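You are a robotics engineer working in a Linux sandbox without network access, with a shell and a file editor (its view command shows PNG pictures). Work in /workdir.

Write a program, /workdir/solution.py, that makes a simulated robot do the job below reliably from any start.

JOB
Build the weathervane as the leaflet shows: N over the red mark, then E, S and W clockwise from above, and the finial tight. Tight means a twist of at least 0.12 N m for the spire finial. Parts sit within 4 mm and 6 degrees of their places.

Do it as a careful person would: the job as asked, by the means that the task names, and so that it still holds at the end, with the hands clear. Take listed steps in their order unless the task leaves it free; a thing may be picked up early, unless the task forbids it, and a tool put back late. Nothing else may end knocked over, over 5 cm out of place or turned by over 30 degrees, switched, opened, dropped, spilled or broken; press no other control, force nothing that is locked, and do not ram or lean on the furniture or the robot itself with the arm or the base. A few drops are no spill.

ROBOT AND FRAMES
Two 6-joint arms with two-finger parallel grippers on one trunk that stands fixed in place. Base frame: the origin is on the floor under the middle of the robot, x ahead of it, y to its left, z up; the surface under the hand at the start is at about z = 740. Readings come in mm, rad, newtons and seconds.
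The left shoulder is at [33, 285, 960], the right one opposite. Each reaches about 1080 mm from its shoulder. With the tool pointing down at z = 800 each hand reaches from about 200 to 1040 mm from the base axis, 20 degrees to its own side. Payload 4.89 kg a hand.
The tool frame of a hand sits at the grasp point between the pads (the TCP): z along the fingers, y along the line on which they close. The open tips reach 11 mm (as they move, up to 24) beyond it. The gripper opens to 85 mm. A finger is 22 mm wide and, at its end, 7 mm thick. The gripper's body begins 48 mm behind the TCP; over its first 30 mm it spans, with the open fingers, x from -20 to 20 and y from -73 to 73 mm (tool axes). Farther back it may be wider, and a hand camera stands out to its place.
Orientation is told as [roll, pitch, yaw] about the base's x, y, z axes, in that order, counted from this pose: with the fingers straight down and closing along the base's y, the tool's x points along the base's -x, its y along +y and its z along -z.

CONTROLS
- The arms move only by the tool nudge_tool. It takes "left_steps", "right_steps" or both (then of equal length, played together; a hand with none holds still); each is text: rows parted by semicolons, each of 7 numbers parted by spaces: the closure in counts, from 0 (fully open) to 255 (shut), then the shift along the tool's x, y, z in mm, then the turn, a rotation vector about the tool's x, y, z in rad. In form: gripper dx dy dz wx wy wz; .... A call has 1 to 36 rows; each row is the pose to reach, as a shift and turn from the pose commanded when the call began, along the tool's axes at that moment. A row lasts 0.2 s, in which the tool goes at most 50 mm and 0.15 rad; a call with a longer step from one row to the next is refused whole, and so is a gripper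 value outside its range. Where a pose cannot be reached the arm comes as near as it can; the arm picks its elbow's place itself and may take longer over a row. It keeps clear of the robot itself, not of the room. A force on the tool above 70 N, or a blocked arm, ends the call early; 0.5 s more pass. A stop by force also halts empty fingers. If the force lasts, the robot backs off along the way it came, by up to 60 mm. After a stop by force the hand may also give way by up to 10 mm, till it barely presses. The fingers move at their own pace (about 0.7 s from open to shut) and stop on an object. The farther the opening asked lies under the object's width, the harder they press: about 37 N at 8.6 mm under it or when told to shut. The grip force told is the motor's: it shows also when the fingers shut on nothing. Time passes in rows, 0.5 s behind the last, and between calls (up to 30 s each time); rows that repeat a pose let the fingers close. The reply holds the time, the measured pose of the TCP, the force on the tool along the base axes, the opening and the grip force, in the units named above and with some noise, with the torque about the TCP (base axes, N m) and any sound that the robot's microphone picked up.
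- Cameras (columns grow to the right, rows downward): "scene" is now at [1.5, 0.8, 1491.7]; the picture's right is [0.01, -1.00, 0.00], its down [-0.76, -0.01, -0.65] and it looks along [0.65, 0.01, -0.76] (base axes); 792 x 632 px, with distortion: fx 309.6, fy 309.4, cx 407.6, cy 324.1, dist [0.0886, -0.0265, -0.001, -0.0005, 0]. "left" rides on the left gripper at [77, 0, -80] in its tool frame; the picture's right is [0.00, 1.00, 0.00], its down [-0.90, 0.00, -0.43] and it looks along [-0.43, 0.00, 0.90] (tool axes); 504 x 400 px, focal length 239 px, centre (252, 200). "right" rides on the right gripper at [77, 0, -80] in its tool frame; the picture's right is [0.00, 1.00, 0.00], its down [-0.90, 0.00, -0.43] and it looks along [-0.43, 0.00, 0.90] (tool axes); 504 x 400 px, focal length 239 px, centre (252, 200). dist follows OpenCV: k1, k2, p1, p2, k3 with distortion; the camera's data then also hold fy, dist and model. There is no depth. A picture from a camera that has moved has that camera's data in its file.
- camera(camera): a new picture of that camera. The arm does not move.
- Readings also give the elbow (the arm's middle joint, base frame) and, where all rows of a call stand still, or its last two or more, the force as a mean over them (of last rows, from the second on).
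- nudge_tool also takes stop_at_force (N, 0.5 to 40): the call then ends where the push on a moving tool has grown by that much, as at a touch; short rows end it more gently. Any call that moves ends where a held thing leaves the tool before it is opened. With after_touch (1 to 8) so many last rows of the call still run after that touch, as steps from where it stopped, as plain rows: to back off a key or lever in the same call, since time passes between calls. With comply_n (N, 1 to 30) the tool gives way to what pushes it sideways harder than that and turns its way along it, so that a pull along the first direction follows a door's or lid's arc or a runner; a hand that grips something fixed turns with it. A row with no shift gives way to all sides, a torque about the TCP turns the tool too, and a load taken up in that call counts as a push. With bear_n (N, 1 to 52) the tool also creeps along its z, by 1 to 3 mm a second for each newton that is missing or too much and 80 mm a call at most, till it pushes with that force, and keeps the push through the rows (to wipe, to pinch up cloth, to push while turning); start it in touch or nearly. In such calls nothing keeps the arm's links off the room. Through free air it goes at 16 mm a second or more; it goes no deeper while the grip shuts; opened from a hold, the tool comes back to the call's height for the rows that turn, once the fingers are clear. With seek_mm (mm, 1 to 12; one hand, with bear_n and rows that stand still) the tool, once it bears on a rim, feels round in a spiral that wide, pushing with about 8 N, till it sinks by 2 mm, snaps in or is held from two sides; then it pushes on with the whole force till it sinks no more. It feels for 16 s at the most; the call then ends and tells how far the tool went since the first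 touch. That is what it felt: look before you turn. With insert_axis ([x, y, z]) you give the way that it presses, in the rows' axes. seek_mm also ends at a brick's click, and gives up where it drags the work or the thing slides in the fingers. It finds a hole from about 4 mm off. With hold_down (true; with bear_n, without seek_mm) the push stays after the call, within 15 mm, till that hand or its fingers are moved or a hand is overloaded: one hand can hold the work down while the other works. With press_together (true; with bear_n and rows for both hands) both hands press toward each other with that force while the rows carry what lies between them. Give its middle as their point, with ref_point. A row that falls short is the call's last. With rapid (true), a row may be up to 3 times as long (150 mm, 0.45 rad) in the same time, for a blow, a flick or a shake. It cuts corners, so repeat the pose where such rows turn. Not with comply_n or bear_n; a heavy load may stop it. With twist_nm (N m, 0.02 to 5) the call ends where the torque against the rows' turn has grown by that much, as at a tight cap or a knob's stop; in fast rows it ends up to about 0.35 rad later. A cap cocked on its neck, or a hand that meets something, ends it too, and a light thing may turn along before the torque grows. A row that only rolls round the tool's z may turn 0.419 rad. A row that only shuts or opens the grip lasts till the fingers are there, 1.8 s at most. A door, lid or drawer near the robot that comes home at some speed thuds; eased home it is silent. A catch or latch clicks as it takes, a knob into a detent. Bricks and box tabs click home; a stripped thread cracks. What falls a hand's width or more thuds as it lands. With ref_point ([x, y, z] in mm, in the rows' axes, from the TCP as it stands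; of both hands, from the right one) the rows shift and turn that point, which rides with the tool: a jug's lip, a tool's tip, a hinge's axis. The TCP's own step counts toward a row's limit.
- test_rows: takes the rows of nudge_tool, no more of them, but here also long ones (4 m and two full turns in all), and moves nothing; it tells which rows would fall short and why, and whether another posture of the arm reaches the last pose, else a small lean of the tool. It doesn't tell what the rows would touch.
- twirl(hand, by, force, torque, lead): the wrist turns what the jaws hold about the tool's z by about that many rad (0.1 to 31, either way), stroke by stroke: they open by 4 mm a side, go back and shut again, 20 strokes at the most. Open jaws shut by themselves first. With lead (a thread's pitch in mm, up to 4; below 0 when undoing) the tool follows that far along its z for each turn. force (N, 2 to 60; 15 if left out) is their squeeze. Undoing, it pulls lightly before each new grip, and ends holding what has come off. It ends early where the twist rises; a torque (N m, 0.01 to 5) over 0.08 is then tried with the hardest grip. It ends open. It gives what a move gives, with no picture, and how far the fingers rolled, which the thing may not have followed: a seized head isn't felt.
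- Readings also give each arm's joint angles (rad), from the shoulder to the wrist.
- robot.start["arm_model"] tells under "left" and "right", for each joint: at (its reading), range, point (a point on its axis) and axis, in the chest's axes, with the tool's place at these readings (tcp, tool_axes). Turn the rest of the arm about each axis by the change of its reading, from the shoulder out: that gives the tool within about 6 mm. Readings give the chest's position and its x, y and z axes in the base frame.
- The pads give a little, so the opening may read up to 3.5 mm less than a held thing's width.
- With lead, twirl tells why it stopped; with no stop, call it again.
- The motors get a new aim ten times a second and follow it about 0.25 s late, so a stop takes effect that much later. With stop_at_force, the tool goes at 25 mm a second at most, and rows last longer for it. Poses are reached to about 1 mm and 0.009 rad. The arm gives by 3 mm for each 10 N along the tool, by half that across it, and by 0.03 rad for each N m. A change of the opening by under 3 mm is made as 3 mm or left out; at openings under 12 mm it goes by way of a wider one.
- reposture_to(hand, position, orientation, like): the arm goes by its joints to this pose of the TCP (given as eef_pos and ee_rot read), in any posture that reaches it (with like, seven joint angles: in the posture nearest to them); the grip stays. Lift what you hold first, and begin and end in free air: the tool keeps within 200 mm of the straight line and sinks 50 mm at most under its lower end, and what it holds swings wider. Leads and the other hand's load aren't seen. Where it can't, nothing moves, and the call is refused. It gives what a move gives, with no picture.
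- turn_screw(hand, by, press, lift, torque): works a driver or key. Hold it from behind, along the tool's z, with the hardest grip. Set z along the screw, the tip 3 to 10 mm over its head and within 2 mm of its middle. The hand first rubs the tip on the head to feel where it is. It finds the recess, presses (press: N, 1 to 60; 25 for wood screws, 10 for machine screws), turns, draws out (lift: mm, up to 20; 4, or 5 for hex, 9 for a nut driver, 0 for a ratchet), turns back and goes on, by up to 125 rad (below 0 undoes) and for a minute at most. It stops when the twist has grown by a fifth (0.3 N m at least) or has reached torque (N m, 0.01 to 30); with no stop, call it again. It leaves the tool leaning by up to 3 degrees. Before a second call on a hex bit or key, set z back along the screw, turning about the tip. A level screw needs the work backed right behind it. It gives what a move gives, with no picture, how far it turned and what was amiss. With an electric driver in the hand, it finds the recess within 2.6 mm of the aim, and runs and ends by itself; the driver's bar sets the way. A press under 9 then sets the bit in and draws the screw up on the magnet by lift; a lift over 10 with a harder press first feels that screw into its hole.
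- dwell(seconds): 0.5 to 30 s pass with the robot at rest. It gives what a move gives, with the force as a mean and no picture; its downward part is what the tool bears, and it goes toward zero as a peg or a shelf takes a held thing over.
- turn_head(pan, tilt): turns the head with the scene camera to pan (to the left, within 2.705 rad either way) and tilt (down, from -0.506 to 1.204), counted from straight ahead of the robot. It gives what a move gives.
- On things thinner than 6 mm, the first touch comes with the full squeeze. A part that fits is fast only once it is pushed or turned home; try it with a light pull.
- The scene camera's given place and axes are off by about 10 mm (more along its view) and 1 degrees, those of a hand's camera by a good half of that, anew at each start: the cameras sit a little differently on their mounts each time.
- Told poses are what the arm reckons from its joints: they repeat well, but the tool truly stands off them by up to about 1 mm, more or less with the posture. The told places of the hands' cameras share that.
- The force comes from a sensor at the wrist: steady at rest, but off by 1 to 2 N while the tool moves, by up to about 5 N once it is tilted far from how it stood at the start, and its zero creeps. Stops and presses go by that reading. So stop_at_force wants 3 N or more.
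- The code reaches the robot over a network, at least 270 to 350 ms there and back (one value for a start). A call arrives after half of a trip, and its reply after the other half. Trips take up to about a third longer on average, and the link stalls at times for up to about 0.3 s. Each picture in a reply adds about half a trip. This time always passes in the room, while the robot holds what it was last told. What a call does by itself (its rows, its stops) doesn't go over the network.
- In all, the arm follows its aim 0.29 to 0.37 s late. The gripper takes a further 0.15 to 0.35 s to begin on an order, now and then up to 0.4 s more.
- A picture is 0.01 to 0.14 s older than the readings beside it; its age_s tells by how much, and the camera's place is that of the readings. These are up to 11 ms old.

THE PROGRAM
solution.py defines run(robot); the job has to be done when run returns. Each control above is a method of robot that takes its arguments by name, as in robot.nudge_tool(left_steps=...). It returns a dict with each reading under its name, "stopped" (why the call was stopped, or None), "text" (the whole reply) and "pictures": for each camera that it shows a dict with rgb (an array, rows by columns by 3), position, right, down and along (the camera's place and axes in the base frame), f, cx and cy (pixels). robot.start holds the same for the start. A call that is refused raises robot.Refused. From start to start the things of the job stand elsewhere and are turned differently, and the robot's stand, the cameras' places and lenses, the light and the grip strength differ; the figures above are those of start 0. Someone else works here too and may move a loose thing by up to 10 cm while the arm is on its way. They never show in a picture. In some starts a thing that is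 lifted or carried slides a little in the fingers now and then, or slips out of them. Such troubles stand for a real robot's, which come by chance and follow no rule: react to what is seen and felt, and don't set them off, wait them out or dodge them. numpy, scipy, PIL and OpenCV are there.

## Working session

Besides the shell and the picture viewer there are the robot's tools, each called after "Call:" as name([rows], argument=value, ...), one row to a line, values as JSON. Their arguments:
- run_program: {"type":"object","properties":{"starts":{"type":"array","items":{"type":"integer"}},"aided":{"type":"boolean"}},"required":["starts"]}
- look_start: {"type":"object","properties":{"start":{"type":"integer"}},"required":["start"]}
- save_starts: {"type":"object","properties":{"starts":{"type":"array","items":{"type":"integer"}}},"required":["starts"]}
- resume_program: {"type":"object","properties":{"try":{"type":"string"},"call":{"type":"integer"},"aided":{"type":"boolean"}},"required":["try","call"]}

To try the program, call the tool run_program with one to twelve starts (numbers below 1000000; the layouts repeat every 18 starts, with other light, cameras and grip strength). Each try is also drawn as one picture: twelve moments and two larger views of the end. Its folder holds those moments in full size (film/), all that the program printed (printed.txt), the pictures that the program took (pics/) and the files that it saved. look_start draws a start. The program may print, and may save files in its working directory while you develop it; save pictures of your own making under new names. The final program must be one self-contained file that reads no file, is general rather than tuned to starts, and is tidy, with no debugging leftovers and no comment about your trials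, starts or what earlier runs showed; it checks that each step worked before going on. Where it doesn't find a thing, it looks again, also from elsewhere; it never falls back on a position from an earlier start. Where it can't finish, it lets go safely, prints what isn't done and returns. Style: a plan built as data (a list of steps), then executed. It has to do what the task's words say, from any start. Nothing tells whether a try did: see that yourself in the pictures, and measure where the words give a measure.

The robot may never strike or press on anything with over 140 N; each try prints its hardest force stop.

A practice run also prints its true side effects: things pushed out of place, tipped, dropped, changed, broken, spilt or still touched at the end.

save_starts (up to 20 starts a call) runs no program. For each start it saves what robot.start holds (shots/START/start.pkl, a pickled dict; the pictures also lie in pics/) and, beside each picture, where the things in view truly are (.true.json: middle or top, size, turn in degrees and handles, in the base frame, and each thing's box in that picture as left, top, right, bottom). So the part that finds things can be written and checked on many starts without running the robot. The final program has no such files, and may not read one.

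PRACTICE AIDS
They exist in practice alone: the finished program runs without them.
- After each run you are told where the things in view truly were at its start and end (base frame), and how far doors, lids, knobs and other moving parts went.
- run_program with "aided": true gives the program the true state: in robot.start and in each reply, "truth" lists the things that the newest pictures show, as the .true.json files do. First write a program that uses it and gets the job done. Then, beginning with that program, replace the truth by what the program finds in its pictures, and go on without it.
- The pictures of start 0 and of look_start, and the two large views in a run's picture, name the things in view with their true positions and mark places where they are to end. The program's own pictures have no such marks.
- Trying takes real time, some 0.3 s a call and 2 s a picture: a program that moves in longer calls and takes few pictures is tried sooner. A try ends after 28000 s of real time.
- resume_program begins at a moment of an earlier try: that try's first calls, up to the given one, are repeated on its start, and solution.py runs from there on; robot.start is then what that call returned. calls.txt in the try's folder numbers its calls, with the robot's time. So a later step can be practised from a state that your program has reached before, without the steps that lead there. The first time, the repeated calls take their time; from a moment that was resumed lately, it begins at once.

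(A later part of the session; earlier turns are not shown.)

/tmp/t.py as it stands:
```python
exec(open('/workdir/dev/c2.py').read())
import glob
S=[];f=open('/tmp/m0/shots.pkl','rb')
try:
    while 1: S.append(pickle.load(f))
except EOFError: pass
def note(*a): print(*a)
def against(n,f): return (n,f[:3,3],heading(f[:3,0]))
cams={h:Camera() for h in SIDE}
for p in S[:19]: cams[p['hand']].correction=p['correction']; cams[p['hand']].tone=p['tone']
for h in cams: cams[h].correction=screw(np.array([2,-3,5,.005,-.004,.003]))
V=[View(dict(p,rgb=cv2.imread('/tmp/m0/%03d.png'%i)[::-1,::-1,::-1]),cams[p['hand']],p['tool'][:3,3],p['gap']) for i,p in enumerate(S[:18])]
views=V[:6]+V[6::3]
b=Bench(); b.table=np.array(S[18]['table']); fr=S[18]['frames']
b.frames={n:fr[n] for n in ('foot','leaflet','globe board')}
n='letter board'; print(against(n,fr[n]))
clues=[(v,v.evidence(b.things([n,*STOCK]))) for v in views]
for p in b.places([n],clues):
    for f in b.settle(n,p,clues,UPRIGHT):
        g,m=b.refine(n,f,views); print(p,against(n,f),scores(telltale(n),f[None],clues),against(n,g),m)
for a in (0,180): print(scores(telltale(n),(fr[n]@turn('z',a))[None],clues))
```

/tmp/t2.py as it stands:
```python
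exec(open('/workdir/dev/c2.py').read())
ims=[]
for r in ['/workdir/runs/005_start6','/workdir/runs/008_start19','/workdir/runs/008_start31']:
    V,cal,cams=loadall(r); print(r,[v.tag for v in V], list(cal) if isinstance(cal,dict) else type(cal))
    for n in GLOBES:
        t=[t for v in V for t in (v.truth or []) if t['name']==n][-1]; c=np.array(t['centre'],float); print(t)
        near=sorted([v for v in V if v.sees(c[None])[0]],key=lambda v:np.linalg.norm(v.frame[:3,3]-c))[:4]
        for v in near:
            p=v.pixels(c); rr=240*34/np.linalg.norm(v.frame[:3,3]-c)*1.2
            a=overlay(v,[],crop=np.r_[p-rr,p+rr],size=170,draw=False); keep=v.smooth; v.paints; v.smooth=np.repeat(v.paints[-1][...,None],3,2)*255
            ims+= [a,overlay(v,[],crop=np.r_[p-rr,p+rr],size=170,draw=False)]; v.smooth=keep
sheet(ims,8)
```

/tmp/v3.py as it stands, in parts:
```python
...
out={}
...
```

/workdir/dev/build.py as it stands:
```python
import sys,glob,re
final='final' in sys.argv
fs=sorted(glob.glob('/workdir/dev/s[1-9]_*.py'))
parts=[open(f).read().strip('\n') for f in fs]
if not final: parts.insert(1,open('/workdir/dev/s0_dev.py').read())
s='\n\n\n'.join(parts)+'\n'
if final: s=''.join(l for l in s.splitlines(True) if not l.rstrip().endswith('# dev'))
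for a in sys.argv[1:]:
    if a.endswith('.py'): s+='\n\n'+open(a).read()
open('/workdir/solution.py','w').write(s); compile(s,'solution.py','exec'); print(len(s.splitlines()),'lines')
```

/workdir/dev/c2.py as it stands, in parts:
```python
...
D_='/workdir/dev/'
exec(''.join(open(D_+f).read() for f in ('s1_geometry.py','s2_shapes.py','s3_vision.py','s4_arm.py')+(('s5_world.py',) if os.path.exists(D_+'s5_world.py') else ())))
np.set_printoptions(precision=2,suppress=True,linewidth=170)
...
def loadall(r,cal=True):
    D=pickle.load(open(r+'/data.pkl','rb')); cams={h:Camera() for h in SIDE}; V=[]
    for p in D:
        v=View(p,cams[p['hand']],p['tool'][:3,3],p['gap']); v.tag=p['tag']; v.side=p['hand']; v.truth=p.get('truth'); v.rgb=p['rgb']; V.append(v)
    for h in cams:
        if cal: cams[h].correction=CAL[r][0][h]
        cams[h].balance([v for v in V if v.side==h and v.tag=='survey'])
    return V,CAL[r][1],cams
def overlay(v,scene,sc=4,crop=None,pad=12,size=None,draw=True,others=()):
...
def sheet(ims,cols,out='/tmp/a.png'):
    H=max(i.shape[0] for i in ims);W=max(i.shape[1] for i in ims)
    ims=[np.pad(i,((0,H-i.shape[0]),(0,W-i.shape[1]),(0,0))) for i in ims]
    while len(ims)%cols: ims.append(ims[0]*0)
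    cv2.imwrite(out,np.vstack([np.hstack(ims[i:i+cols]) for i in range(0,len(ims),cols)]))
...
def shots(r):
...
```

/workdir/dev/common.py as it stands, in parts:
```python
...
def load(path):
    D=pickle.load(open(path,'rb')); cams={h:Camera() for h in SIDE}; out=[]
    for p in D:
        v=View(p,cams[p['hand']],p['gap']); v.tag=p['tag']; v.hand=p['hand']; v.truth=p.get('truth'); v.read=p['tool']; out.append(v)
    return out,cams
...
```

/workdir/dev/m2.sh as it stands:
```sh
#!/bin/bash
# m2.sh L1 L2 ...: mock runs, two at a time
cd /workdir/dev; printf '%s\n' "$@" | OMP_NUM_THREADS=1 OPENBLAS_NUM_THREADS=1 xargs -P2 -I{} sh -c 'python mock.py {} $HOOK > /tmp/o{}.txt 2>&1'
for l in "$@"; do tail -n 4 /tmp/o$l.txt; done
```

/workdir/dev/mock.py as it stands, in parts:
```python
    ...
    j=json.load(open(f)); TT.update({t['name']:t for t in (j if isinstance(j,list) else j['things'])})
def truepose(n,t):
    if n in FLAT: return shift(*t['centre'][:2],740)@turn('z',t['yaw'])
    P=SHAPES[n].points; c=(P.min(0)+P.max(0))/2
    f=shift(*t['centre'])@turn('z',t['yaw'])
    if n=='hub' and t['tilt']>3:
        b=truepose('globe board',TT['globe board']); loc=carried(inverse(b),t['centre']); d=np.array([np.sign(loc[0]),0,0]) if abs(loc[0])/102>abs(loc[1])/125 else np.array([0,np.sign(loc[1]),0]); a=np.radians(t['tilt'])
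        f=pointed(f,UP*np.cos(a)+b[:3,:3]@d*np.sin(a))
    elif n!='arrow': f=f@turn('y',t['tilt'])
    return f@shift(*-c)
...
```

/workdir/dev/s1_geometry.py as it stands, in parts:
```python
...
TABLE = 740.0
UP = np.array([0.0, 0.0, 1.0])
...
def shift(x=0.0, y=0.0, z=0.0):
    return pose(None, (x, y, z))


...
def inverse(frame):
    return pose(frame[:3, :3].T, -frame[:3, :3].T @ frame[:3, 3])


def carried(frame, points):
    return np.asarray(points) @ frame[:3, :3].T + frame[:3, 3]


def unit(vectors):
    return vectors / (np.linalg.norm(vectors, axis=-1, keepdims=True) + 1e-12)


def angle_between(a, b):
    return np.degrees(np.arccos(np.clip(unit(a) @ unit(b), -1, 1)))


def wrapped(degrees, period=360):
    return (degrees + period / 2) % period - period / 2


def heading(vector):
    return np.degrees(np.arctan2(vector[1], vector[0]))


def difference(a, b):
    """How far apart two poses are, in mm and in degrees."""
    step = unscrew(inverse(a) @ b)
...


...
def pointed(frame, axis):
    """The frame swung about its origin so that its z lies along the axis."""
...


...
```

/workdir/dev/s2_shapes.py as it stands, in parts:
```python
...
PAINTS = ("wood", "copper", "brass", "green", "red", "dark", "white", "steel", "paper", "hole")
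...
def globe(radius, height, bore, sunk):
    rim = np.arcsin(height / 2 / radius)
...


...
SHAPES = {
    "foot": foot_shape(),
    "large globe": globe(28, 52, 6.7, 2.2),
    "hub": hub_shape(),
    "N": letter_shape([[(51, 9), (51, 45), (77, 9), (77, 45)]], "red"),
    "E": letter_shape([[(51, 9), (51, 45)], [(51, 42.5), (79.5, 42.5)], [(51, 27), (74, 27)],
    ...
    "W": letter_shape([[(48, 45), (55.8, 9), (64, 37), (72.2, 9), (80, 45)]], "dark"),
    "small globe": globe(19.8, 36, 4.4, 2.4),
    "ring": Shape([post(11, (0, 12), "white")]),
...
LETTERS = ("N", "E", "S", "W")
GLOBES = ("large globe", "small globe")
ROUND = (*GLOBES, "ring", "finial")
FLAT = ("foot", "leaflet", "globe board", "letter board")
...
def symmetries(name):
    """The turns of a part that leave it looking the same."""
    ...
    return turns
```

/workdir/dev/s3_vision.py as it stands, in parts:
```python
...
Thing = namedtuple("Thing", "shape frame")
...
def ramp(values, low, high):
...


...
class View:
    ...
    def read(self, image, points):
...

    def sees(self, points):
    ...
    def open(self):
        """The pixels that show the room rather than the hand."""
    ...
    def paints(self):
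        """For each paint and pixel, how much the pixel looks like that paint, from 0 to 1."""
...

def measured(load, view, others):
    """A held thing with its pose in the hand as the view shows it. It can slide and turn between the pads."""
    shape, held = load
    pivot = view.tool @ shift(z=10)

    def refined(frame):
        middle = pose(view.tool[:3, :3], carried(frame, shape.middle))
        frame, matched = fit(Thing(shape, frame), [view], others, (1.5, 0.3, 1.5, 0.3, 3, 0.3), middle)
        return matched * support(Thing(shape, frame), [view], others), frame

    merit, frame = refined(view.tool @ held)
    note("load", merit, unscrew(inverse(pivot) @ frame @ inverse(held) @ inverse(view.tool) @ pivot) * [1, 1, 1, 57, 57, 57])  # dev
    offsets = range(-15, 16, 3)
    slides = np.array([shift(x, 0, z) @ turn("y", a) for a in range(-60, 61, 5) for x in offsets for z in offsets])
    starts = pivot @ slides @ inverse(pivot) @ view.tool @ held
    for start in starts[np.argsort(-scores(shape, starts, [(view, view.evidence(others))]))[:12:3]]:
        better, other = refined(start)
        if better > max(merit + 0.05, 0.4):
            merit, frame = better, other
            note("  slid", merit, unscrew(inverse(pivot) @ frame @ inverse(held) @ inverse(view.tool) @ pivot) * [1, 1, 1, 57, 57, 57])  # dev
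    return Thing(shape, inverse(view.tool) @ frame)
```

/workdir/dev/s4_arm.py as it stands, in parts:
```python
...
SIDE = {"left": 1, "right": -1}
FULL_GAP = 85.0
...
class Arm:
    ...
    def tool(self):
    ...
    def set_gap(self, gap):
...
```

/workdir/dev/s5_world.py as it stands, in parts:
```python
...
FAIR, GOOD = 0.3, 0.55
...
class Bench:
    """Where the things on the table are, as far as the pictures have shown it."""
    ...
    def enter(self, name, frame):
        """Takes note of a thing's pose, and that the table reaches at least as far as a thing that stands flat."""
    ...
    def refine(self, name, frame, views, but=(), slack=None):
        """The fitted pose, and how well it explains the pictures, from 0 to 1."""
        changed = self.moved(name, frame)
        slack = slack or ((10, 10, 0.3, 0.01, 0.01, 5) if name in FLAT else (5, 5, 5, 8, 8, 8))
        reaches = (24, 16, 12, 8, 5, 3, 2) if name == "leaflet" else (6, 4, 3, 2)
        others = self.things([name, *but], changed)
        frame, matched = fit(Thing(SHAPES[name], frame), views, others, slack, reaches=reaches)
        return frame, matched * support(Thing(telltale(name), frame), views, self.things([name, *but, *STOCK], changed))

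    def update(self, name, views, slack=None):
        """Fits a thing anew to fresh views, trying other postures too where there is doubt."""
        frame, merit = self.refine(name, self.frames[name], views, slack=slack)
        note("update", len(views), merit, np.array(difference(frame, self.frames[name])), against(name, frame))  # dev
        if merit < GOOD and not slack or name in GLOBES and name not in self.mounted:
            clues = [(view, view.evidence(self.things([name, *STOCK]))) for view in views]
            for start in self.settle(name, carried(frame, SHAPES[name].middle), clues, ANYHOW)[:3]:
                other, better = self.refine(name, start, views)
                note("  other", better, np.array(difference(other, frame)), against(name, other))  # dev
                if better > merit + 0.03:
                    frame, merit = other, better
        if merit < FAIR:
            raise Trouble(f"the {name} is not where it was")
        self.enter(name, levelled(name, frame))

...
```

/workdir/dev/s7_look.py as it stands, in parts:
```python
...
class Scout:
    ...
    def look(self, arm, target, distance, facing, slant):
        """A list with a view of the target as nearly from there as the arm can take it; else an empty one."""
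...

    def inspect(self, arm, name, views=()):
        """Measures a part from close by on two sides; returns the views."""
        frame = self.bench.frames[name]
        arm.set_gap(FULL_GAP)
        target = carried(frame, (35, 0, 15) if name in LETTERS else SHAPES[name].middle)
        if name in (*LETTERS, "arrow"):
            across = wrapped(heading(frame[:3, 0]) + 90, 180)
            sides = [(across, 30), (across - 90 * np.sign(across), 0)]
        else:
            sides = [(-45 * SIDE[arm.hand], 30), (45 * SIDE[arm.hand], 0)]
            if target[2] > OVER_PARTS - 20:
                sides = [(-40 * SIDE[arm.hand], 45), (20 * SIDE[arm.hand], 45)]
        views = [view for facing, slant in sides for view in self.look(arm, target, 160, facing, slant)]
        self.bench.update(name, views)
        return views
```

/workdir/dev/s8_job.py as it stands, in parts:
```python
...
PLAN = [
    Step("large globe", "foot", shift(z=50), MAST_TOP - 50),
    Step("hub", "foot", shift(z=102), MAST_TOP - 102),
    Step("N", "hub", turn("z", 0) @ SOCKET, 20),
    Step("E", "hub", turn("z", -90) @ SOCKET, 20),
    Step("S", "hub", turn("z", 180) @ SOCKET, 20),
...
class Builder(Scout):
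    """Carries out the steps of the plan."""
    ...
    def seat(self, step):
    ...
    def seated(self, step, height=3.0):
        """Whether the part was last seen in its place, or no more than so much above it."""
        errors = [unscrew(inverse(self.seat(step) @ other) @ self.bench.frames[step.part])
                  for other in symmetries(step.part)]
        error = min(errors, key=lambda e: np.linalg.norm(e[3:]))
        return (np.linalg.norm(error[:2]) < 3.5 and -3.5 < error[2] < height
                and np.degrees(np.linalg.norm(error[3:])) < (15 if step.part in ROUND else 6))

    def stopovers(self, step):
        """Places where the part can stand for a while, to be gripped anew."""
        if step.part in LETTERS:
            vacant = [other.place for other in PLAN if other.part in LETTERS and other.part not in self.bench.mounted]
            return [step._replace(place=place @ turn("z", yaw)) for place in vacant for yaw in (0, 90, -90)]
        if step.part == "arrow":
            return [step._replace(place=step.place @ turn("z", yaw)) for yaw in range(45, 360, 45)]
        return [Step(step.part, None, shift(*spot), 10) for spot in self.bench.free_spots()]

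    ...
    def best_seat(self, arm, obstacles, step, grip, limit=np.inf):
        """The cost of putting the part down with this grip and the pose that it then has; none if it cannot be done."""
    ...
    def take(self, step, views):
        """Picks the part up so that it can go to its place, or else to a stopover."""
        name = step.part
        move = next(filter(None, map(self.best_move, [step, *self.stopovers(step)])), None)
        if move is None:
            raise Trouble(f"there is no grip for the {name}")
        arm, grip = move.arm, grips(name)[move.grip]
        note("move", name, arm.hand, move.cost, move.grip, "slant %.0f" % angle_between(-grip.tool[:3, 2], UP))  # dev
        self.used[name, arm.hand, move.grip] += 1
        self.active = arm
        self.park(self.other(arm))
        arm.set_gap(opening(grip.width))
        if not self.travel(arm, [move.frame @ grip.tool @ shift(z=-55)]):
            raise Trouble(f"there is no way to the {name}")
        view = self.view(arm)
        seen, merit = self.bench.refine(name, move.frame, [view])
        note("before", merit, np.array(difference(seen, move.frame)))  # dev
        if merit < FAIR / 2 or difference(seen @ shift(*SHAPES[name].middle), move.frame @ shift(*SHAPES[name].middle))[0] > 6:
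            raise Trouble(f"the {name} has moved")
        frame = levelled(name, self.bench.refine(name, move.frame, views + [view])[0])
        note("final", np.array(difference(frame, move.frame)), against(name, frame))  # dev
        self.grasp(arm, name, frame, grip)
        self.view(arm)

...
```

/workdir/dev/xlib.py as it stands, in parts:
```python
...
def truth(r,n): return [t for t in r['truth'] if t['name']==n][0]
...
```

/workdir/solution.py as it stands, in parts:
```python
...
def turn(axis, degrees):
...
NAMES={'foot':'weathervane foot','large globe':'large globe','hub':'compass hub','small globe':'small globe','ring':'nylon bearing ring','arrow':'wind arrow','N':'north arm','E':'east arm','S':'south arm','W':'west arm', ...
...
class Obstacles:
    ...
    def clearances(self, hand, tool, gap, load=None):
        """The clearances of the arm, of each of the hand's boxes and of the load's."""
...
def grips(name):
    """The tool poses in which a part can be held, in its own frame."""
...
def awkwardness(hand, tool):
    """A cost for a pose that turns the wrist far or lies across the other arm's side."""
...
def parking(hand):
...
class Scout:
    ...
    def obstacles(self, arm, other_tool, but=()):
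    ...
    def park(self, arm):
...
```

View /tmp/a.png

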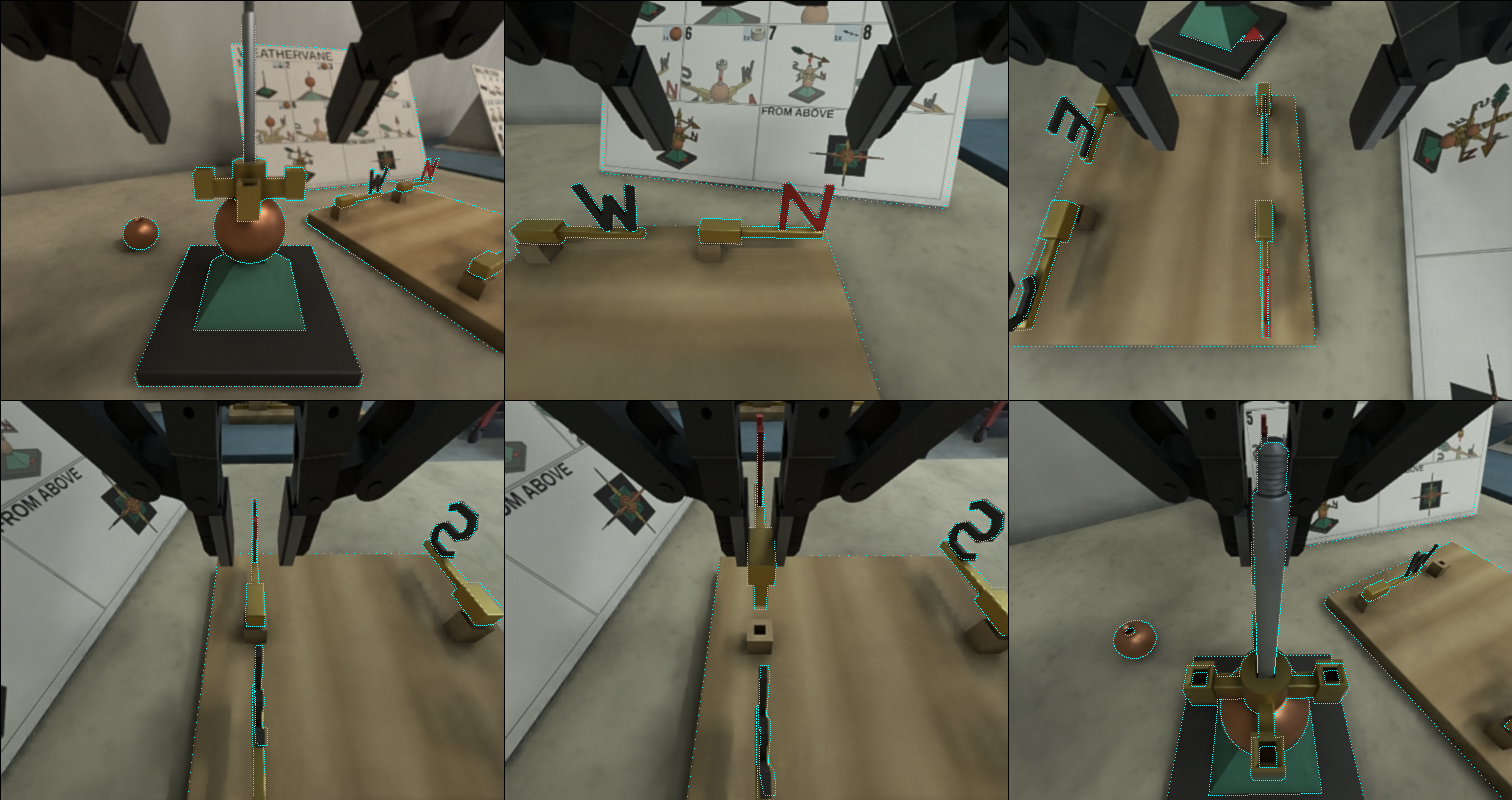

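```bash
cd /workdir/dev && sed -i "s/t=\[t for v in V for t in (v.truth or \[\]) if t\['name'\]==n\]\[-1\]/t=V[-1].truth[n]/; s/print(r,\[v.tag for v in V\], list(cal)/print(r, list(cal)/" /tmp/t2.py && python /tmp/t2.py | cut -c1-300
```

```text
/workdir/runs/005_start6 ['foot', 'large globe', 'hub', 'small globe', 'ring', 'arrow', 'N', 'E', 'S', 'W', 'finial', 'globe board', 'letter board', 'leaflet']
{'name': 'large globe', 'centre': [890.0, 277.0, 767.0], 'size': [56.0, 53.0, 52.0], 'yaw': -123.0, 'tilt': 52, 'foot_top_z': [730.0, 804.0]}
{'name': 'small globe', 'centre': [749.0, 167.0, 776.0], 'size': [40.0, 38.0, 36.0], 'yaw': -175.0, 'tilt': 0, 'foot_top_z': [758.0, 794.0]}
/workdir/runs/008_start19 ['foot', 'large globe', 'hub', 'small globe', 'ring', 'arrow', 'N', 'E', 'S', 'W', 'finial', 'globe board', 'letter board', 'leaflet']
{'name': 'large globe', 'centre': [528.0, 195.0, 767.0], 'size': [56.0, 53.0, 52.0], 'yaw': 35.0, 'tilt': 6, 'foot_top_z': [737.0, 797.0]}
{'name': 'small globe', 'centre': [636.0, 79.0, 758.0], 'size': [40.0, 38.0, 36.0], 'yaw': 71.0, 'tilt': 0, 'foot_top_z': [740.0, 776.0]}
/workdir/runs/008_start31 ['foot', 'large globe', 'hub', 'small globe', 'ring', 'arrow', 'N', 'E', 'S', 'W', 'finial', 'globe board', 'letter board', 'leaflet']
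{'name': 'large globe', 'centre': [783.0, -76.0, 766.0], 'size': [56.0, 53.0, 52.0], 'yaw': 71.0, 'tilt': 0, 'foot_top_z': [740.0, 792.0]}
{'name': 'small globe', 'centre': [669.0, -17.0, 758.0], 'size': [40.0, 38.0, 36.0], 'yaw': -88.0, 'tilt': 0, 'foot_top_z': [740.0, 776.0]}
```

View /tmp/a.png

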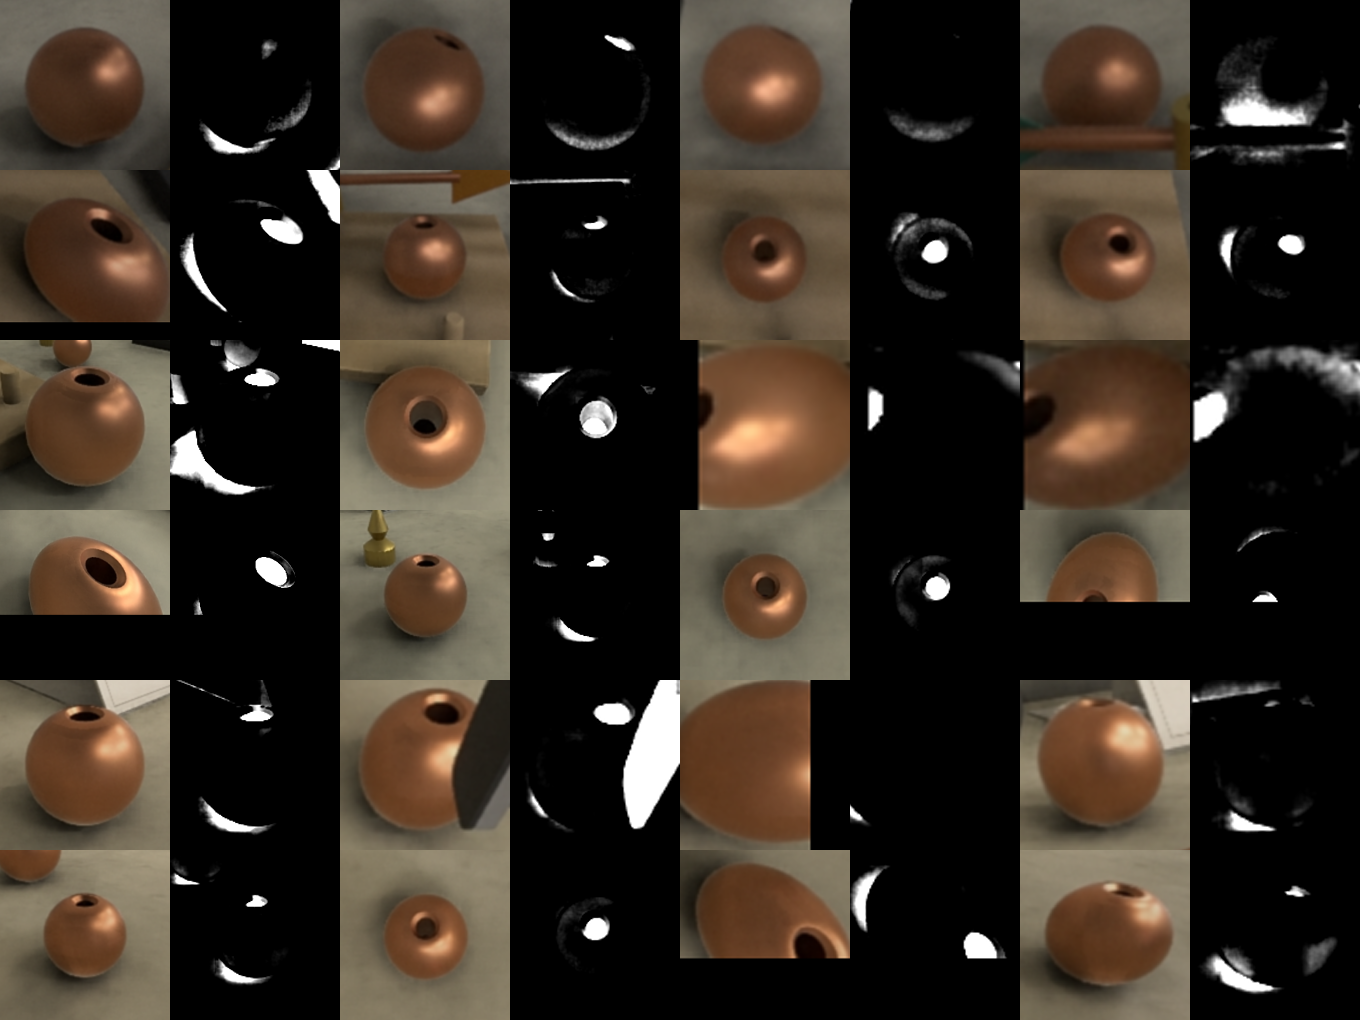

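```bash
cd /workdir/dev && python - <<'E'
s=open('s3_vision.py').read()
s=s.replace('''def measured(load''','''def bore_seen(globe, views):
    """The globe's pose with its bore on the dark spot that the views show; None if they show none."""
    shape, frame = globe
    centred = frame @ shift(*shape.middle)
    axes = unit(np.random.default_rng(0).normal(size=(4000, 3)))
    votes = np.zeros(len(axes))
    for view, end in product(views, (1, -1)):
        spots = centred[:3, 3] + end * axes * (shape.middle[2] - 2)
        square = end * (unit(view.frame[:3, 3] - spots) * axes).sum(1)
        votes += ramp(square, 0.5, 0.7) * view.sees(spots) * (view.read(view.paints[PAINTS.index("hole")], spots) - 0.4)
    weights = np.maximum(votes - 0.7 * votes.max(), 0) * (abs(axes @ axes[votes.argmax()]) > 0.85)
    note("bore", votes.max(), (weights > 0).sum())  # dev
    if votes.max() < 0.45 or (weights > 0).sum() < 30:
        return None
    axis = np.linalg.eigh(axes.T @ (axes * weights[:, None]))[1][:, 2]
    return pointed(centred, axis * np.sign(axis @ frame[:3, 2])) @ shift(*-shape.middle)


def measured(load''')
s=s.replace('''    offsets = range(-15, 16, 3)
''','''    turned = bore_seen(Thing(shape, frame), [view]) if shape.solids[0].paint == "copper" else None
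    if turned is not None:
        return Thing(shape, inverse(view.tool) @ refined(turned)[1])
    offsets = range(-15, 16, 3)
''')
open('s3_vision.py','w').write(s)

s=open('s5_world.py').read()
s=s.replace("if merit < GOOD and not slack or name in GLOBES and name not in self.mounted:","if merit < GOOD and not slack and name not in GLOBES:")
s=s.replace('''        slack = slack or ((10, 10, 0.3, 0.01, 0.01, 5) if name in FLAT else (5, 5, 5, 8, 8, 8))
        reaches = (24, 16, 12, 8, 5, 3, 2) if name == "leaflet" else (6, 4, 3, 2)''','''        slack = slack or ((20, 20, 0.3, 0.01, 0.01, 5) if name in FLAT else (5, 5, 5, 8, 8, 8))
        reaches = (24, 24, 16, 12, 8, 5, 3, 2) if name in FLAT[1:] else (6, 4, 3, 2)''')
open('s5_world.py','w').write(s)

s=open('s7_look.py').read()
old=s[s.index("    def inspect("):]
new='''    def inspect(self, arm, name):
        """Measures a part from close by on two sides, or on more till a globe's bore is seen; returns the views."""
        frame, side = self.bench.frames[name], SIDE[arm.hand]
        target = carried(frame, (35, 0, 15) if name in LETTERS else SHAPES[name].middle)
        raised = target[2] > TABLE + 65
        if name in (*LETTERS, "arrow"):
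            across = wrapped(heading(frame[:3, 0]) + 90, 180)
            sides = [(across, 30), (across - 90 * np.sign(across), 0)]
        else:
            sides = [(-40 * side, 45), (20 * side, 45)] if raised else [(-45 * side, 30), (45 * side, 0)]
        arm.set_gap(FULL_GAP)
        views = [view for facing, slant in sides for view in self.look(arm, target, 160, facing, slant)]
        self.bench.update(name, views)
        if name in GLOBES and not raised:
            for facing in (45, 0, -90, 100, -140, None):
                turned = bore_seen(Thing(SHAPES[name], self.bench.frames[name]), views)
                if turned is not None:
                    self.bench.enter(name, turned)
                    self.bench.update(name, views)
                    break
                if facing is not None:
                    views += self.look(arm, target, 160, facing * side, 40)
        return views
'''
s=s.replace(old,new)
open('s7_look.py','w').write(s)

s=open('s8_job.py').read()
old=s[s.index("        errors = [unscrew"):s.index("    def stopovers")]
new='''        seat, frame, middle = self.seat(step), self.bench.frames[step.part], SHAPES[step.part].middle
        error = carried(frame, middle) - carried(seat, middle)
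        askew = min(difference(seat @ other, frame)[1] for other in symmetries(step.part))
        return np.linalg.norm(error[:2]) < 3.5 and -3.5 < error[2] < height and (askew < 6 or step.part in ROUND)

'''
s=s.replace(old,new)
open('s8_job.py','w').write(s)
E
cat > /tmp/t2.py <<'E'
exec(open('/workdir/dev/c2.py').read())
def note(*a): print('   ',*a,end='')
def against(n,f): return ''
import glob
for r in sorted(glob.glob('/workdir/runs/00[58]_*')):
    V,cal,cams=loadall(r)
    for n in GLOBES:
        vs=[v for v in V if v.tag==n]
        if not vs: continue
        f=cal[n]; g=bore_seen(Thing(SHAPES[n],f),vs); b=Bench(); b.frames=dict(cal)
        if g is not None: h,m=b.refine(n,g,vs)
        print(r[-11:],n,len(vs),V[-1].truth[n]['tilt'],None if g is None else (round(angle_between(g[:3,2],UP)),round(angle_between(h[:3,2],UP)),round(m,2)))
for r in ['015_start5','015_start3']:
    S=shots(r)
    for i in range(17,len(S)):
        v=S[i]
        if v.p['load'] is not None:
            for n in GLOBES:
                if n not in v.frames: print(r,i,n,bore_seen(Thing(SHAPES[n],v.tool@v.p['load']),[v]) is not None)
E
python /tmp/t2.py; python /tmp/t.py
```

```text
    bore 0.8571962913433082 14/005_start0 large globe 2 0 None
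    bore 0.7913636392998544 86/005_start0 small globe 2 0 (4, 4, np.float64(0.85))
    bore 0.0 0/005_start6 large globe 2 52 None
    bore 0.8921996478942329 18/005_start6 small globe 2 0 None
    bore 0.8658743945453609 12008_start19 large globe 2 6 None
    bore 0.6000000238418579 140008_start19 small globe 2 0 (6, 5, np.float64(0.84))
    bore 0.762929657496502 123008_start20 large globe 2 0 (4, 4, np.float64(0.86))
    bore 0.730106723734936 109008_start20 small globe 2 0 (4, 2, np.float64(0.85))
    bore 1.0325125118393697 24008_start25 large globe 2 0 None
    bore 0.6000000238418579 63008_start25 small globe 1 0 (88, 87, np.float64(0.63))
    bore 0.9505678530031718 23008_start27 large globe 2 0 None
    bore 0.49170373153705954 10008_start27 small globe 1 0 None
    bore 0.739118287474136 131008_start30 large globe 2 0 (4, 0, np.float64(0.88))
    bore 0.2929871380329132 7008_start30 small globe 1 0 None
    bore 0.0 0008_start31 large globe 1 0 None
    bore 0.6000000238418579 133008_start31 small globe 2 0 (6, 5, np.float64(0.86))
    bore 0.17748287320137024 1008_start34 large globe 1 0 None
    bore 0.6647850870557703 138008_start34 small globe 2 0 (8, 5, np.float64(0.83))
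    bore 0.83343886548484 115008_start35 large globe 2 0 (4, 0, np.float64(0.91))
    bore 0.9798280316319539 23008_start35 small globe 2 0 None
    bore 0.4298675078808065 23015_start5 21 large globe False
    bore 0.6000000238418579 30015_start5 22 large globe True
    bore 0.4604701101779938 11015_start5 57 small globe False
    bore 0.6000000238418579 60015_start3 18 large globe True
    bore 0.6000000238418579 98015_start3 19 large globe True
('letter board', array([ 519.01, -356.02,  740.04]), np.float64(72.00612339867196))
[590. 218. 749.] ('letter board', array([573.15, 237.41, 740.  ]), np.float64(92.88977475239253)) [398.25] ('letter board', array([583.12, 251.16, 739.99]), np.float64(85.01418838833308)) 0.37107970962435427
[ 550. -312.  749.] ('letter board', array([ 532.7 , -314.68,  740.  ]), np.float64(72.05676377330067)) [397.] ('letter board', array([ 519.  , -355.98,  740.02]), np.float64(72.0004363340477)) 0.7656394046560118
[460. 318. 749.] ('letter board', array([569.13, 242.94, 740.  ]), np.float64(-5.023368883764847)) [383.42] ('letter board', array([555.1 , 235.12, 739.97]), np.float64(-10.436507400326954)) 0.07358107960826807
[326.64]
[400.55]
```

```bash
cd /workdir/dev && python - <<'E'
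s=open('s3_vision.py').read()
old=s[s.index("def bore_seen("):s.index("def measured(load")]
new='''def bore_seen(globe, views):
    """The globe's pose with its bore on the dark spot that the views show; None if they show none."""
    shape, frame = globe
    centred = frame @ shift(*shape.middle)
    count = np.arange(2000)
    heights, angles = count / 1000 - 0.9995, count * np.pi * (3 - np.sqrt(5))
    axes = np.c_[np.sqrt(1 - heights[:, None] ** 2) * np.c_[np.cos(angles), np.sin(angles)], heights]
    apart = np.degrees(np.arccos(np.clip(axes @ axes.T, -1, 1)))
    core, rim = apart < 11, (apart > 21) & (apart < 30)
    spot = core / core.sum(1, keepdims=True) - 3 * rim / rim.sum(1, keepdims=True)
    votes, clearest = np.zeros((2, len(axes)))
    for view, end in product(views, (1, -1)):
        points = centred[:3, 3] + end * axes * (shape.middle[2] - 1)
        square = ramp(end * (unit(view.frame[:3, 3] - points) * axes).sum(1), 0.35, 0.55)
        dark = np.where(view.sees(points), view.read(view.paints[PAINTS.index("hole")], points), 1)
        clearest = np.maximum(clearest, square * (spot @ dark))
        votes += square * view.sees(points) * (np.maximum(spot @ dark, 0) - 0.2)
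    best = votes.argmax()
    note("bore", votes[best], clearest[best])  # dev
    if min(votes[best], clearest[best] - 0.2) < 0.15:
        return None
    axis = np.maximum(votes - 0.6 * votes[best], 0) * (apart[best] < 15) @ axes
    return pointed(centred, axis * np.sign(axis @ frame[:3, 2])) @ shift(*-shape.middle)


'''
s=s.replace(old,new)
open('s3_vision.py','w').write(s)
E
python /tmp/t2.py | sed 's/np.float64//; s/\([0-9]\.[0-9][0-9]\)[0-9]\{8,\}/\1 /g'
```

```text
    bore 1.00  0.97 /005_start0 large globe 2 0 (2, 3, (0.85))
    bore 1.04  0.99 /005_start0 small globe 2 0 (3, 5, (0.84))
    bore 0.14  0.21 /005_start6 large globe 2 52 None
    bore 1.05  0.90 /005_start6 small globe 2 0 (5, 5, (0.8))
    bore 0.95  0.83 _start19 large globe 2 6 (7, 5, (0.89))
    bore 0.91  0.94 _start19 small globe 2 0 (3, 5, (0.85))
    bore 0.88  0.86 _start20 large globe 2 0 (3, 4, (0.83))
    bore 0.82  0.83 _start20 small globe 2 0 (2, 5, (0.84))
    bore 0.78  0.84 _start25 large globe 2 0 (5, 5, (0.87))
    bore 0.30  0.50 _start25 small globe 1 0 (7, 7, (0.7))
    bore 0.92  0.96 _start27 large globe 2 0 (1, 4, (0.85))
    bore 0.32  0.51 _start27 small globe 1 0 (2, 3, (0.83))
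    bore 0.96  0.96 _start30 large globe 2 0 (2, 0, (0.88))
    bore 0.02  0.08 _start30 small globe 1 0 None
    bore 0.02  0.09 _start31 large globe 1 0 None
    bore 0.92  0.95 _start31 small globe 2 0 (3, 5, (0.85))
    bore 0.09  0.19 _start34 large globe 1 0 None
    bore 0.73  0.92 _start34 small globe 2 0 (4, 5, (0.82))
    bore 1.03  0.98 _start35 large globe 2 0 (3, 3, (0.87))
    bore 1.11  0.93 _start35 small globe 2 0 (3, 4, (0.87))
    bore 0.0 0.0015_start5 21 large globe False
    bore 0.18  0.38 _start5 22 large globe True
    bore 0.0 0.0015_start5 57 small globe False
    bore 0.29  0.49 _start3 18 large globe True
    bore 0.35  0.55 _start3 19 large globe True
```

```bash
cd /workdir/dev && cat > /tmp/t.py <<'E'
exec(open('/workdir/dev/c2.py').read())
def note(*a): print('   ',*a,end='')
ims=[]
for r,i,n in [('015_start5',21,0),('015_start5',22,0),('015_start3',18,0),('015_start3',19,0),('015_start5',57,1)]:
    v=shots(r)[i]; sh=SHAPES[GLOBES[n]]; f=v.tool@v.p['load']; g=bore_seen(Thing(sh,f),[v])
    if g is not None: print(difference(f,g))
    ims.append(overlay(v,[(sh,f if g is None else g)],size=300))
sheet(ims,5)
E
python /tmp/t.py
```

```text
    bore 0.0 0.0    bore 0.1892727497865478 0.3892727497865478(np.float64(26.676063065436797), np.float64(61.7061809661885))
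    bore 0.291045458956986 0.49104545895698604(np.float64(22.824073299459386), np.float64(52.07410193083175))
    bore 0.3536161671947308 0.5536161671947308(np.float64(25.050691445214945), np.float64(57.617422638977))
    bore 0.0 0.0
```

View /tmp/a.png

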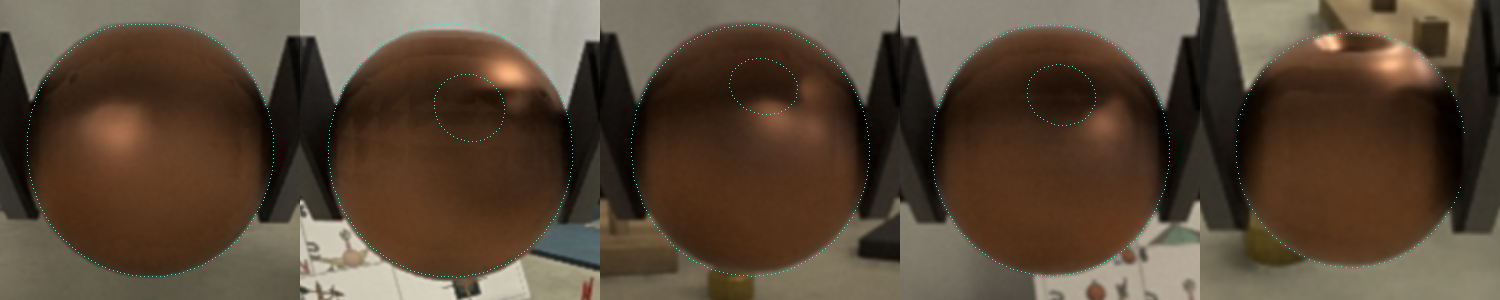

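```bash
cd /workdir/dev && python - <<'E'
s=open('s3_vision.py').read()
old=s[s.index('    turned = bore_seen(Thing(shape, frame), [view])'):s.index("    offsets = range(-15")]
s=s.replace(old,'')
s=s.replace("if min(votes[best], clearest[best] - 0.2) < 0.15:","if votes[best] < 0.3 or clearest[best] < 0.65:")
s=s.replace("if better > max(merit + 0.05, 0.4):","if better > max(merit + 0.05 + difference(other, frame)[1] / 500, 0.4):")
open('s3_vision.py','w').write(s)
E
cat > /tmp/t2.py <<'E'
exec(open('/workdir/dev/c2.py').read())
def note(*a): pass
import glob
D=[]
for r in sorted(glob.glob('/workdir/runs/00[58]_*')):
    V,cal,cams=loadall(r)
    for n in GLOBES:
        vs=[v for v in V if v.tag==n]
        if len(vs)==2 and V[-1].truth[n]['tilt']==0: D.append((n,vs,cal))
for n,base,opts in (('large globe',(28,52),[(6.7,2.2),(6.7,3.2),(7.2,2.2),(7.2,3.2),(6.7,1.2),(6.2,2.2),(7.7,3)]),('small globe',(19.8,36),[(4.4,2.4),(4.4,3.4),(5,2.4),(5,3.4),(4.4,1.4),(5.5,2.4)])):
    for o in opts:
        SHAPES[n]=globe(*base,*o); out=[]
        for m,vs,cal in D:
            if m==n:
                b=Bench(); b.frames=dict(cal); g=bore_seen(Thing(SHAPES[n],cal[n]),vs); h,me=b.refine(n,g,vs); out.append((angle_between(g[:3,2],UP),angle_between(h[:3,2],UP),me,*(vs[1].frame[:3,:3].T@np.cross(UP,h[:3,2]))[:2]*57))
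        print(n,o,np.mean(out,0))
E
python /tmp/t2.py
```

```text
large globe (6.7, 2.2) [ 2.83  3.21  0.86 -1.53  1.02]
large globe (6.7, 3.2) [ 2.83  2.85  0.87 -0.61  0.93]
large globe (7.2, 2.2) [ 2.83  2.55  0.89 -1.13  0.97]
large globe (7.2, 3.2) [ 2.83  2.36  0.9  -0.73  0.91]
large globe (6.7, 1.2) [ 2.83  2.99  0.87 -1.21  1.13]
large globe (6.2, 2.2) [ 2.83  3.82  0.85 -1.51  1.13]
large globe (7.7, 3) [2.83 2.55 0.89 0.02 1.05]
small globe (4.4, 2.4) [ 3.39  4.88  0.84 -2.33  1.53]
small globe (4.4, 3.4) [ 3.39  4.04  0.84 -2.02  1.2 ]
small globe (5, 2.4) [ 3.39  4.02  0.86 -1.59  1.45]
small globe (5, 3.4) [ 3.39  3.55  0.86 -1.21  1.28]
small globe (4.4, 1.4) [ 3.39  4.82  0.84 -2.7   1.45]
small globe (5.5, 2.4) [ 3.39  4.67  0.84 -0.63  1.82]
```

```bash
cd /workdir/dev && sed -i 's/globe(28, 52, 6.7, 2.2)/globe(28, 52, 7.3, 3.0)/; s/globe(19.8, 36, 4.4, 2.4)/globe(19.8, 36, 5.0, 3.2)/' s2_shapes.py && python build.py && ./m2.sh 5 0 6 3; grep -h "move\|no way\|TROUB\|slid" /tmp/m0/log.txt /tmp/m6/log.txt /tmp/m3/log.txt
```

```text
1620 lines
5 calls 236 rows 1606 pics 94 87s off [0.3, 0.2, 0.3, 0.1, 0.3, 0.1, 0.2, 0.1, 0.1, 0.2]
0 calls 228 rows 1460 pics 92 74s off [0.1, 0.1, 0.0, 0.1, 0.2, 0.1, 0.1, 0.0, 0.2, 0.1]
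Not done: the arrow could not be fitted
6 calls 366 rows 2370 pics 127 88s off [0.2, 0.2, 0.1, 0.0, 0.1, 0.1, 0.0, 0.1, 0.1, 410.0]
  File "/workdir/dev/mock.py", line 30, in __init__
    c=np.array([t['centre'] for t in TT.values()]); s.left=max(540,c[:,1].max()+130); s.back=max(1040,TT['weathervane leaflet']['centre'][0]+130)
                                                                                                      ~~^^^^^^^^^^^^^^^^^^^^^^^
KeyError: 'weathervane leaflet'
[19] move large globe left 12.80 4 slant 44
[26] move hub left 24.20 11 slant 42
[33] move N right 35.94 1 slant 0
[41] move E right 44.53 11 slant 15
[49] move S right 37.12 1 slant 0
[57] move W right 36.49 3 slant 10
[65] move small globe left 25.74 2 slant 30
[72] move ring left 20.04 0 slant 0
[79] move arrow left 25.17 1 slant 0
[86] move finial left 44.62 0 slant 0
[19] move large globe left 15.47 8 slant 52
[26] move hub left 20.47 8 slant 35
[33] move N right 36.14 1 slant 0
[41] move E right 43.22 1 slant 0
[49] move S right 47.16 5 slant 15
[54] no way right [866.7 103.3 953.1]
[56] move W right 43.63 5 slant 15
[64] move small globe left 30.96 2 slant 30
[71] move ring left 19.79 1 slant 15
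[78] move arrow left 28.58 3 slant 15
[83] move arrow left 42.69 2 slant 15
[88] move arrow left 42.71 3 slant 15
[93] move arrow left 47.77 3 slant 15
[98] move arrow left 47.81 2 slant 15
[103] move arrow left 52.71 3 slant 15
[108] move arrow left 52.86 2 slant 15
[113] move arrow left 57.71 2 slant 15
[118] move arrow left 57.71 3 slant 15
[123] move arrow left 62.75 3 slant 15grep: /tmp/m3/log.txt: No such file or directory
```

```bash
cd /workdir/dev && sed -n '/^\[78\]/,/^\[84\]/p' /tmp/m6/log.txt | cut -c1-200; grep "table\|foot d" /tmp/m6/log.txt | head -3; grep -B3 -A8 "no way" /tmp/m6/log.txt | cut -c1-170; python - <<'E'
import json,glob
for L in range(18):
    TT={}
    for f in glob.glob(f'/workdir/shots/{L}/pics/*.true.json'):
        j=json.load(open(f)); TT.update({t['name']:t for t in (j if isinstance(j,list) else j['things'])})
    print(L,len(TT),TT['weathervane foot']['centre'][:2],TT['weathervane foot']['yaw'],TT.get('weathervane leaflet',{}).get('centre'))
E
```

```text
[78] update 2 0.87 [0.1 0.3] arrow d[ 0.1 -0.  -0. ] tilt 0/0 yaw 0.0
[78] move arrow left 28.58 3 slant 15
[79] before 0.89 [0.5 0.3]
[79] final [0.1 0.2] arrow d[ 0. -0.  0.] tilt 0/0 yaw 0.0
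[79] gap 16.99 [-0.  0.  0.  0. -0.  0.] [0 0 0]
[80] load 0.71 [-0.1 -0.1  0.1 -0.  -0.1  0. ]
[81] load 0.69 [-0. -0.  0. -0. -0.  0.]
[81] update 1 0.93 [0. 0.] foot d[ 0. -0.  0.] tilt 0/0 yaw 0.0
[81] left stop touch [-0.6 -0.  -2.4] [0 0 0]
[81] lower True [0 0 0] [-0. -0. -0.]
[83] update 2 0.86 [0.3 0.2] arrow d[-0.  -0.   0.2] tilt 0/0 yaw 0.0
[83] move arrow left 42.69 2 slant 15
[84] before 0.86 [0.2 0.2]
[5] find ['foot'] [0.6] ['foot d[ 5.2 -0.3  0.6] tilt 0/0 yaw 0.9']
[5] table [ 250. -760. 1090.  544.]
[11] calibrate right 6 0.90 [ 2.  -2.8  4.9  0.3 -0.2  0.2] foot d[-0.  -0.   0.2] tilt 0/0 yaw 0.0
[53] hub hub d[0.1 0.1 0.1] tilt 0/0 yaw 0.1
[53] right stop touch [-0.7 -0.  -2.5] [0 0 0]
[53] lower True [0 0 0] [ 0.  -0.   0.1]
[54] no way right [866.7 103.3 953.1]
[54] update 1 0.89 [0.3 0.1] S d[ 0.  -0.1  0.1] tilt 0/0 yaw 0.0
[54] letter [21 56 80 15]
[56] update 2 0.82 [0.3 0.2] W d[-0.1 -0.   0.4] tilt 2/2 yaw -0.1
[56] letter [42 12 16 89]
[56] move W right 43.63 5 slant 15
[57] before 0.77 [0.3 0.3]
[57] final [0.  0.1] W d[-0.  -0.   0.3] tilt 2/2 yaw -0.1
[57] gap 12.03 [ 0. -0. -0. -0.  0. -0.] [0 0 0]
0 14 [608.0, -29.0] -50.0 [797.0, -421.0, 873.0]
1 14 [557.0, -97.0] 180.0 [896.0, -252.0, 873.0]
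2 14 [821.0, 35.0] -152.0 [938.0, -379.0, 873.0]
3 12 [835.0, 34.0] -29.0 None
4 14 [586.0, 67.0] -55.0 [919.0, -254.0, 873.0]
5 14 [469.0, 27.0] 13.0 [900.0, -260.0, 873.0]
6 14 [829.0, -1.0] -110.0 [947.0, -422.0, 873.0]
7 13 [846.0, -99.0] 173.0 None
8 14 [689.0, -16.0] 85.0 [894.0, -353.0, 873.0]
9 13 [536.0, -70.0] 172.0 None
10 14 [754.0, 2.0] 97.0 [894.0, -312.0, 873.0]
11 14 [685.0, -17.0] -162.0 [1032.0, -307.0, 873.0]
12 14 [689.0, 57.0] 8.0 [912.0, -206.0, 873.0]
13 14 [462.0, -49.0] 2.0 [909.0, -384.0, 873.0]
14 13 [718.0, -81.0] -75.0 None
15 13 [655.0, 97.0] 180.0 None
16 13 [552.0, 130.0] -44.0 None
17 13 [846.0, 30.0] 97.0 None
```

```bash
cd /workdir/dev && python - <<'E'
s=open('mock.py').read()
s=s.replace("def truepose(n,t):","""TT.setdefault('weathervane leaflet',dict(centre=[1096,-311,873],yaw=-104,tilt=0))
if 'letter board' not in TT:
    ls=[TT[NAMES[n]] for n in LETTERS]; c=np.mean([t['centre'] for t in ls],0); TT['letter board']=dict(centre=c-turn('z',ls[0]['yaw'])[:3,0]*3.7,yaw=ls[0]['yaw'],tilt=0)
def truepose(n,t):""")
open('mock.py','w').write(s)
s=open('s8_job.py').read()
s=s.replace('''        self.park(self.other(arm))
        for _ in range(4):
            other =''','''        note("put", "direct" if any(step is s for s in PLAN) else "STOPOVER %s %.0f" % (step.place[:3, 3], heading(step.place[:3, 0])))  # dev
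        self.park(self.other(arm))
        for _ in range(4):
            other =''')
open('s8_job.py','w').write(s)
E
cat > ld.py <<'E'
# load solution + a Builder restored from a shot of a mock or real run: b=restore('/tmp/m6',78)
import os,glob; os.chdir('/tmp')
exec(open('/workdir/solution.py').read())
def note(*a): print(*a)
def loadshots(d):
    S=[];f=open(d+'/shots.pkl','rb')
    try:
        while 1: S.append(pickle.load(f))
    except EOFError: pass
    return S
def restore(d,i):
    p=loadshots(d)[i]
    class R: start=pickle.load(open('/workdir/shots/5/start.pkl','rb'))
    b=Builder(R); b.bench.frames=dict(p['frames']); b.bench.table=np.array(p['table']); b.bench.mounted=list(p['mounted']); b.floor=TABLE; b.p=p
    return b
E
cat > /tmp/t.py <<'E'
exec(open('/workdir/dev/ld.py').read())
b=restore('/tmp/m6',78); st=PLAN[8]; print(b.bench.table)
for arm in b.arms:
    ob=b.obstacles(arm,parking(b.other(arm).hand)[0],['arrow'])
    for k,g in enumerate(grips('arrow')):
        for nm,t in (('pick',b.bench.frames['arrow']@g.tool),('put',b.seat(st)@g.tool)):
            c=ob.clearances(arm.hand,t,25); print(arm.hand,k,nm,'%.1f'%awkwardness(arm.hand,t),'%.0f %.0f'%(c[0],c[1:].min() if len(c)>1 else 0),end=' | ')
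        print(b.best_seat(arm,ob,st,g)[0])
E
python /tmp/t.py
```

```text
[[ 250. -760.]
 [1090.  544.]]
left 0 pick 2.4 102 8 | left 0 put 2.5 142 4 | inf
left 1 pick 2.4 102 12 | left 1 put 2.5 142 9 | inf
left 2 pick 2.7 74 8 | left 2 put 2.7 142 5 | inf
left 3 pick 2.7 74 13 | left 3 put 2.7 142 9 | inf
left 4 pick 2.5 102 8 | left 4 put 2.5 142 4 | inf
left 5 pick 2.5 102 12 | left 5 put 2.5 142 9 | inf
left 6 pick 2.8 58 8 | left 6 put inf -inf 0 | inf
left 7 pick 2.8 59 13 | left 7 put inf -inf 0 | inf
right 0 pick inf -inf 0 | right 0 put 5.1 142 4 | inf
right 1 pick inf -inf 0 | right 1 put 5.1 142 9 | inf
right 2 pick inf -inf 0 | right 2 put inf -inf 0 | inf
right 3 pick inf -inf 0 | right 3 put inf -inf 0 | inf
right 4 pick inf -inf 0 | right 4 put 0.8 142 4 | inf
right 5 pick inf -inf 0 | right 5 put 0.8 142 9 | inf
right 6 pick inf -inf 0 | right 6 put 0.8 142 5 | 13.741969205393326
right 7 pick inf -inf 0 | right 7 put 0.9 142 9 | 8.765846861346965
```

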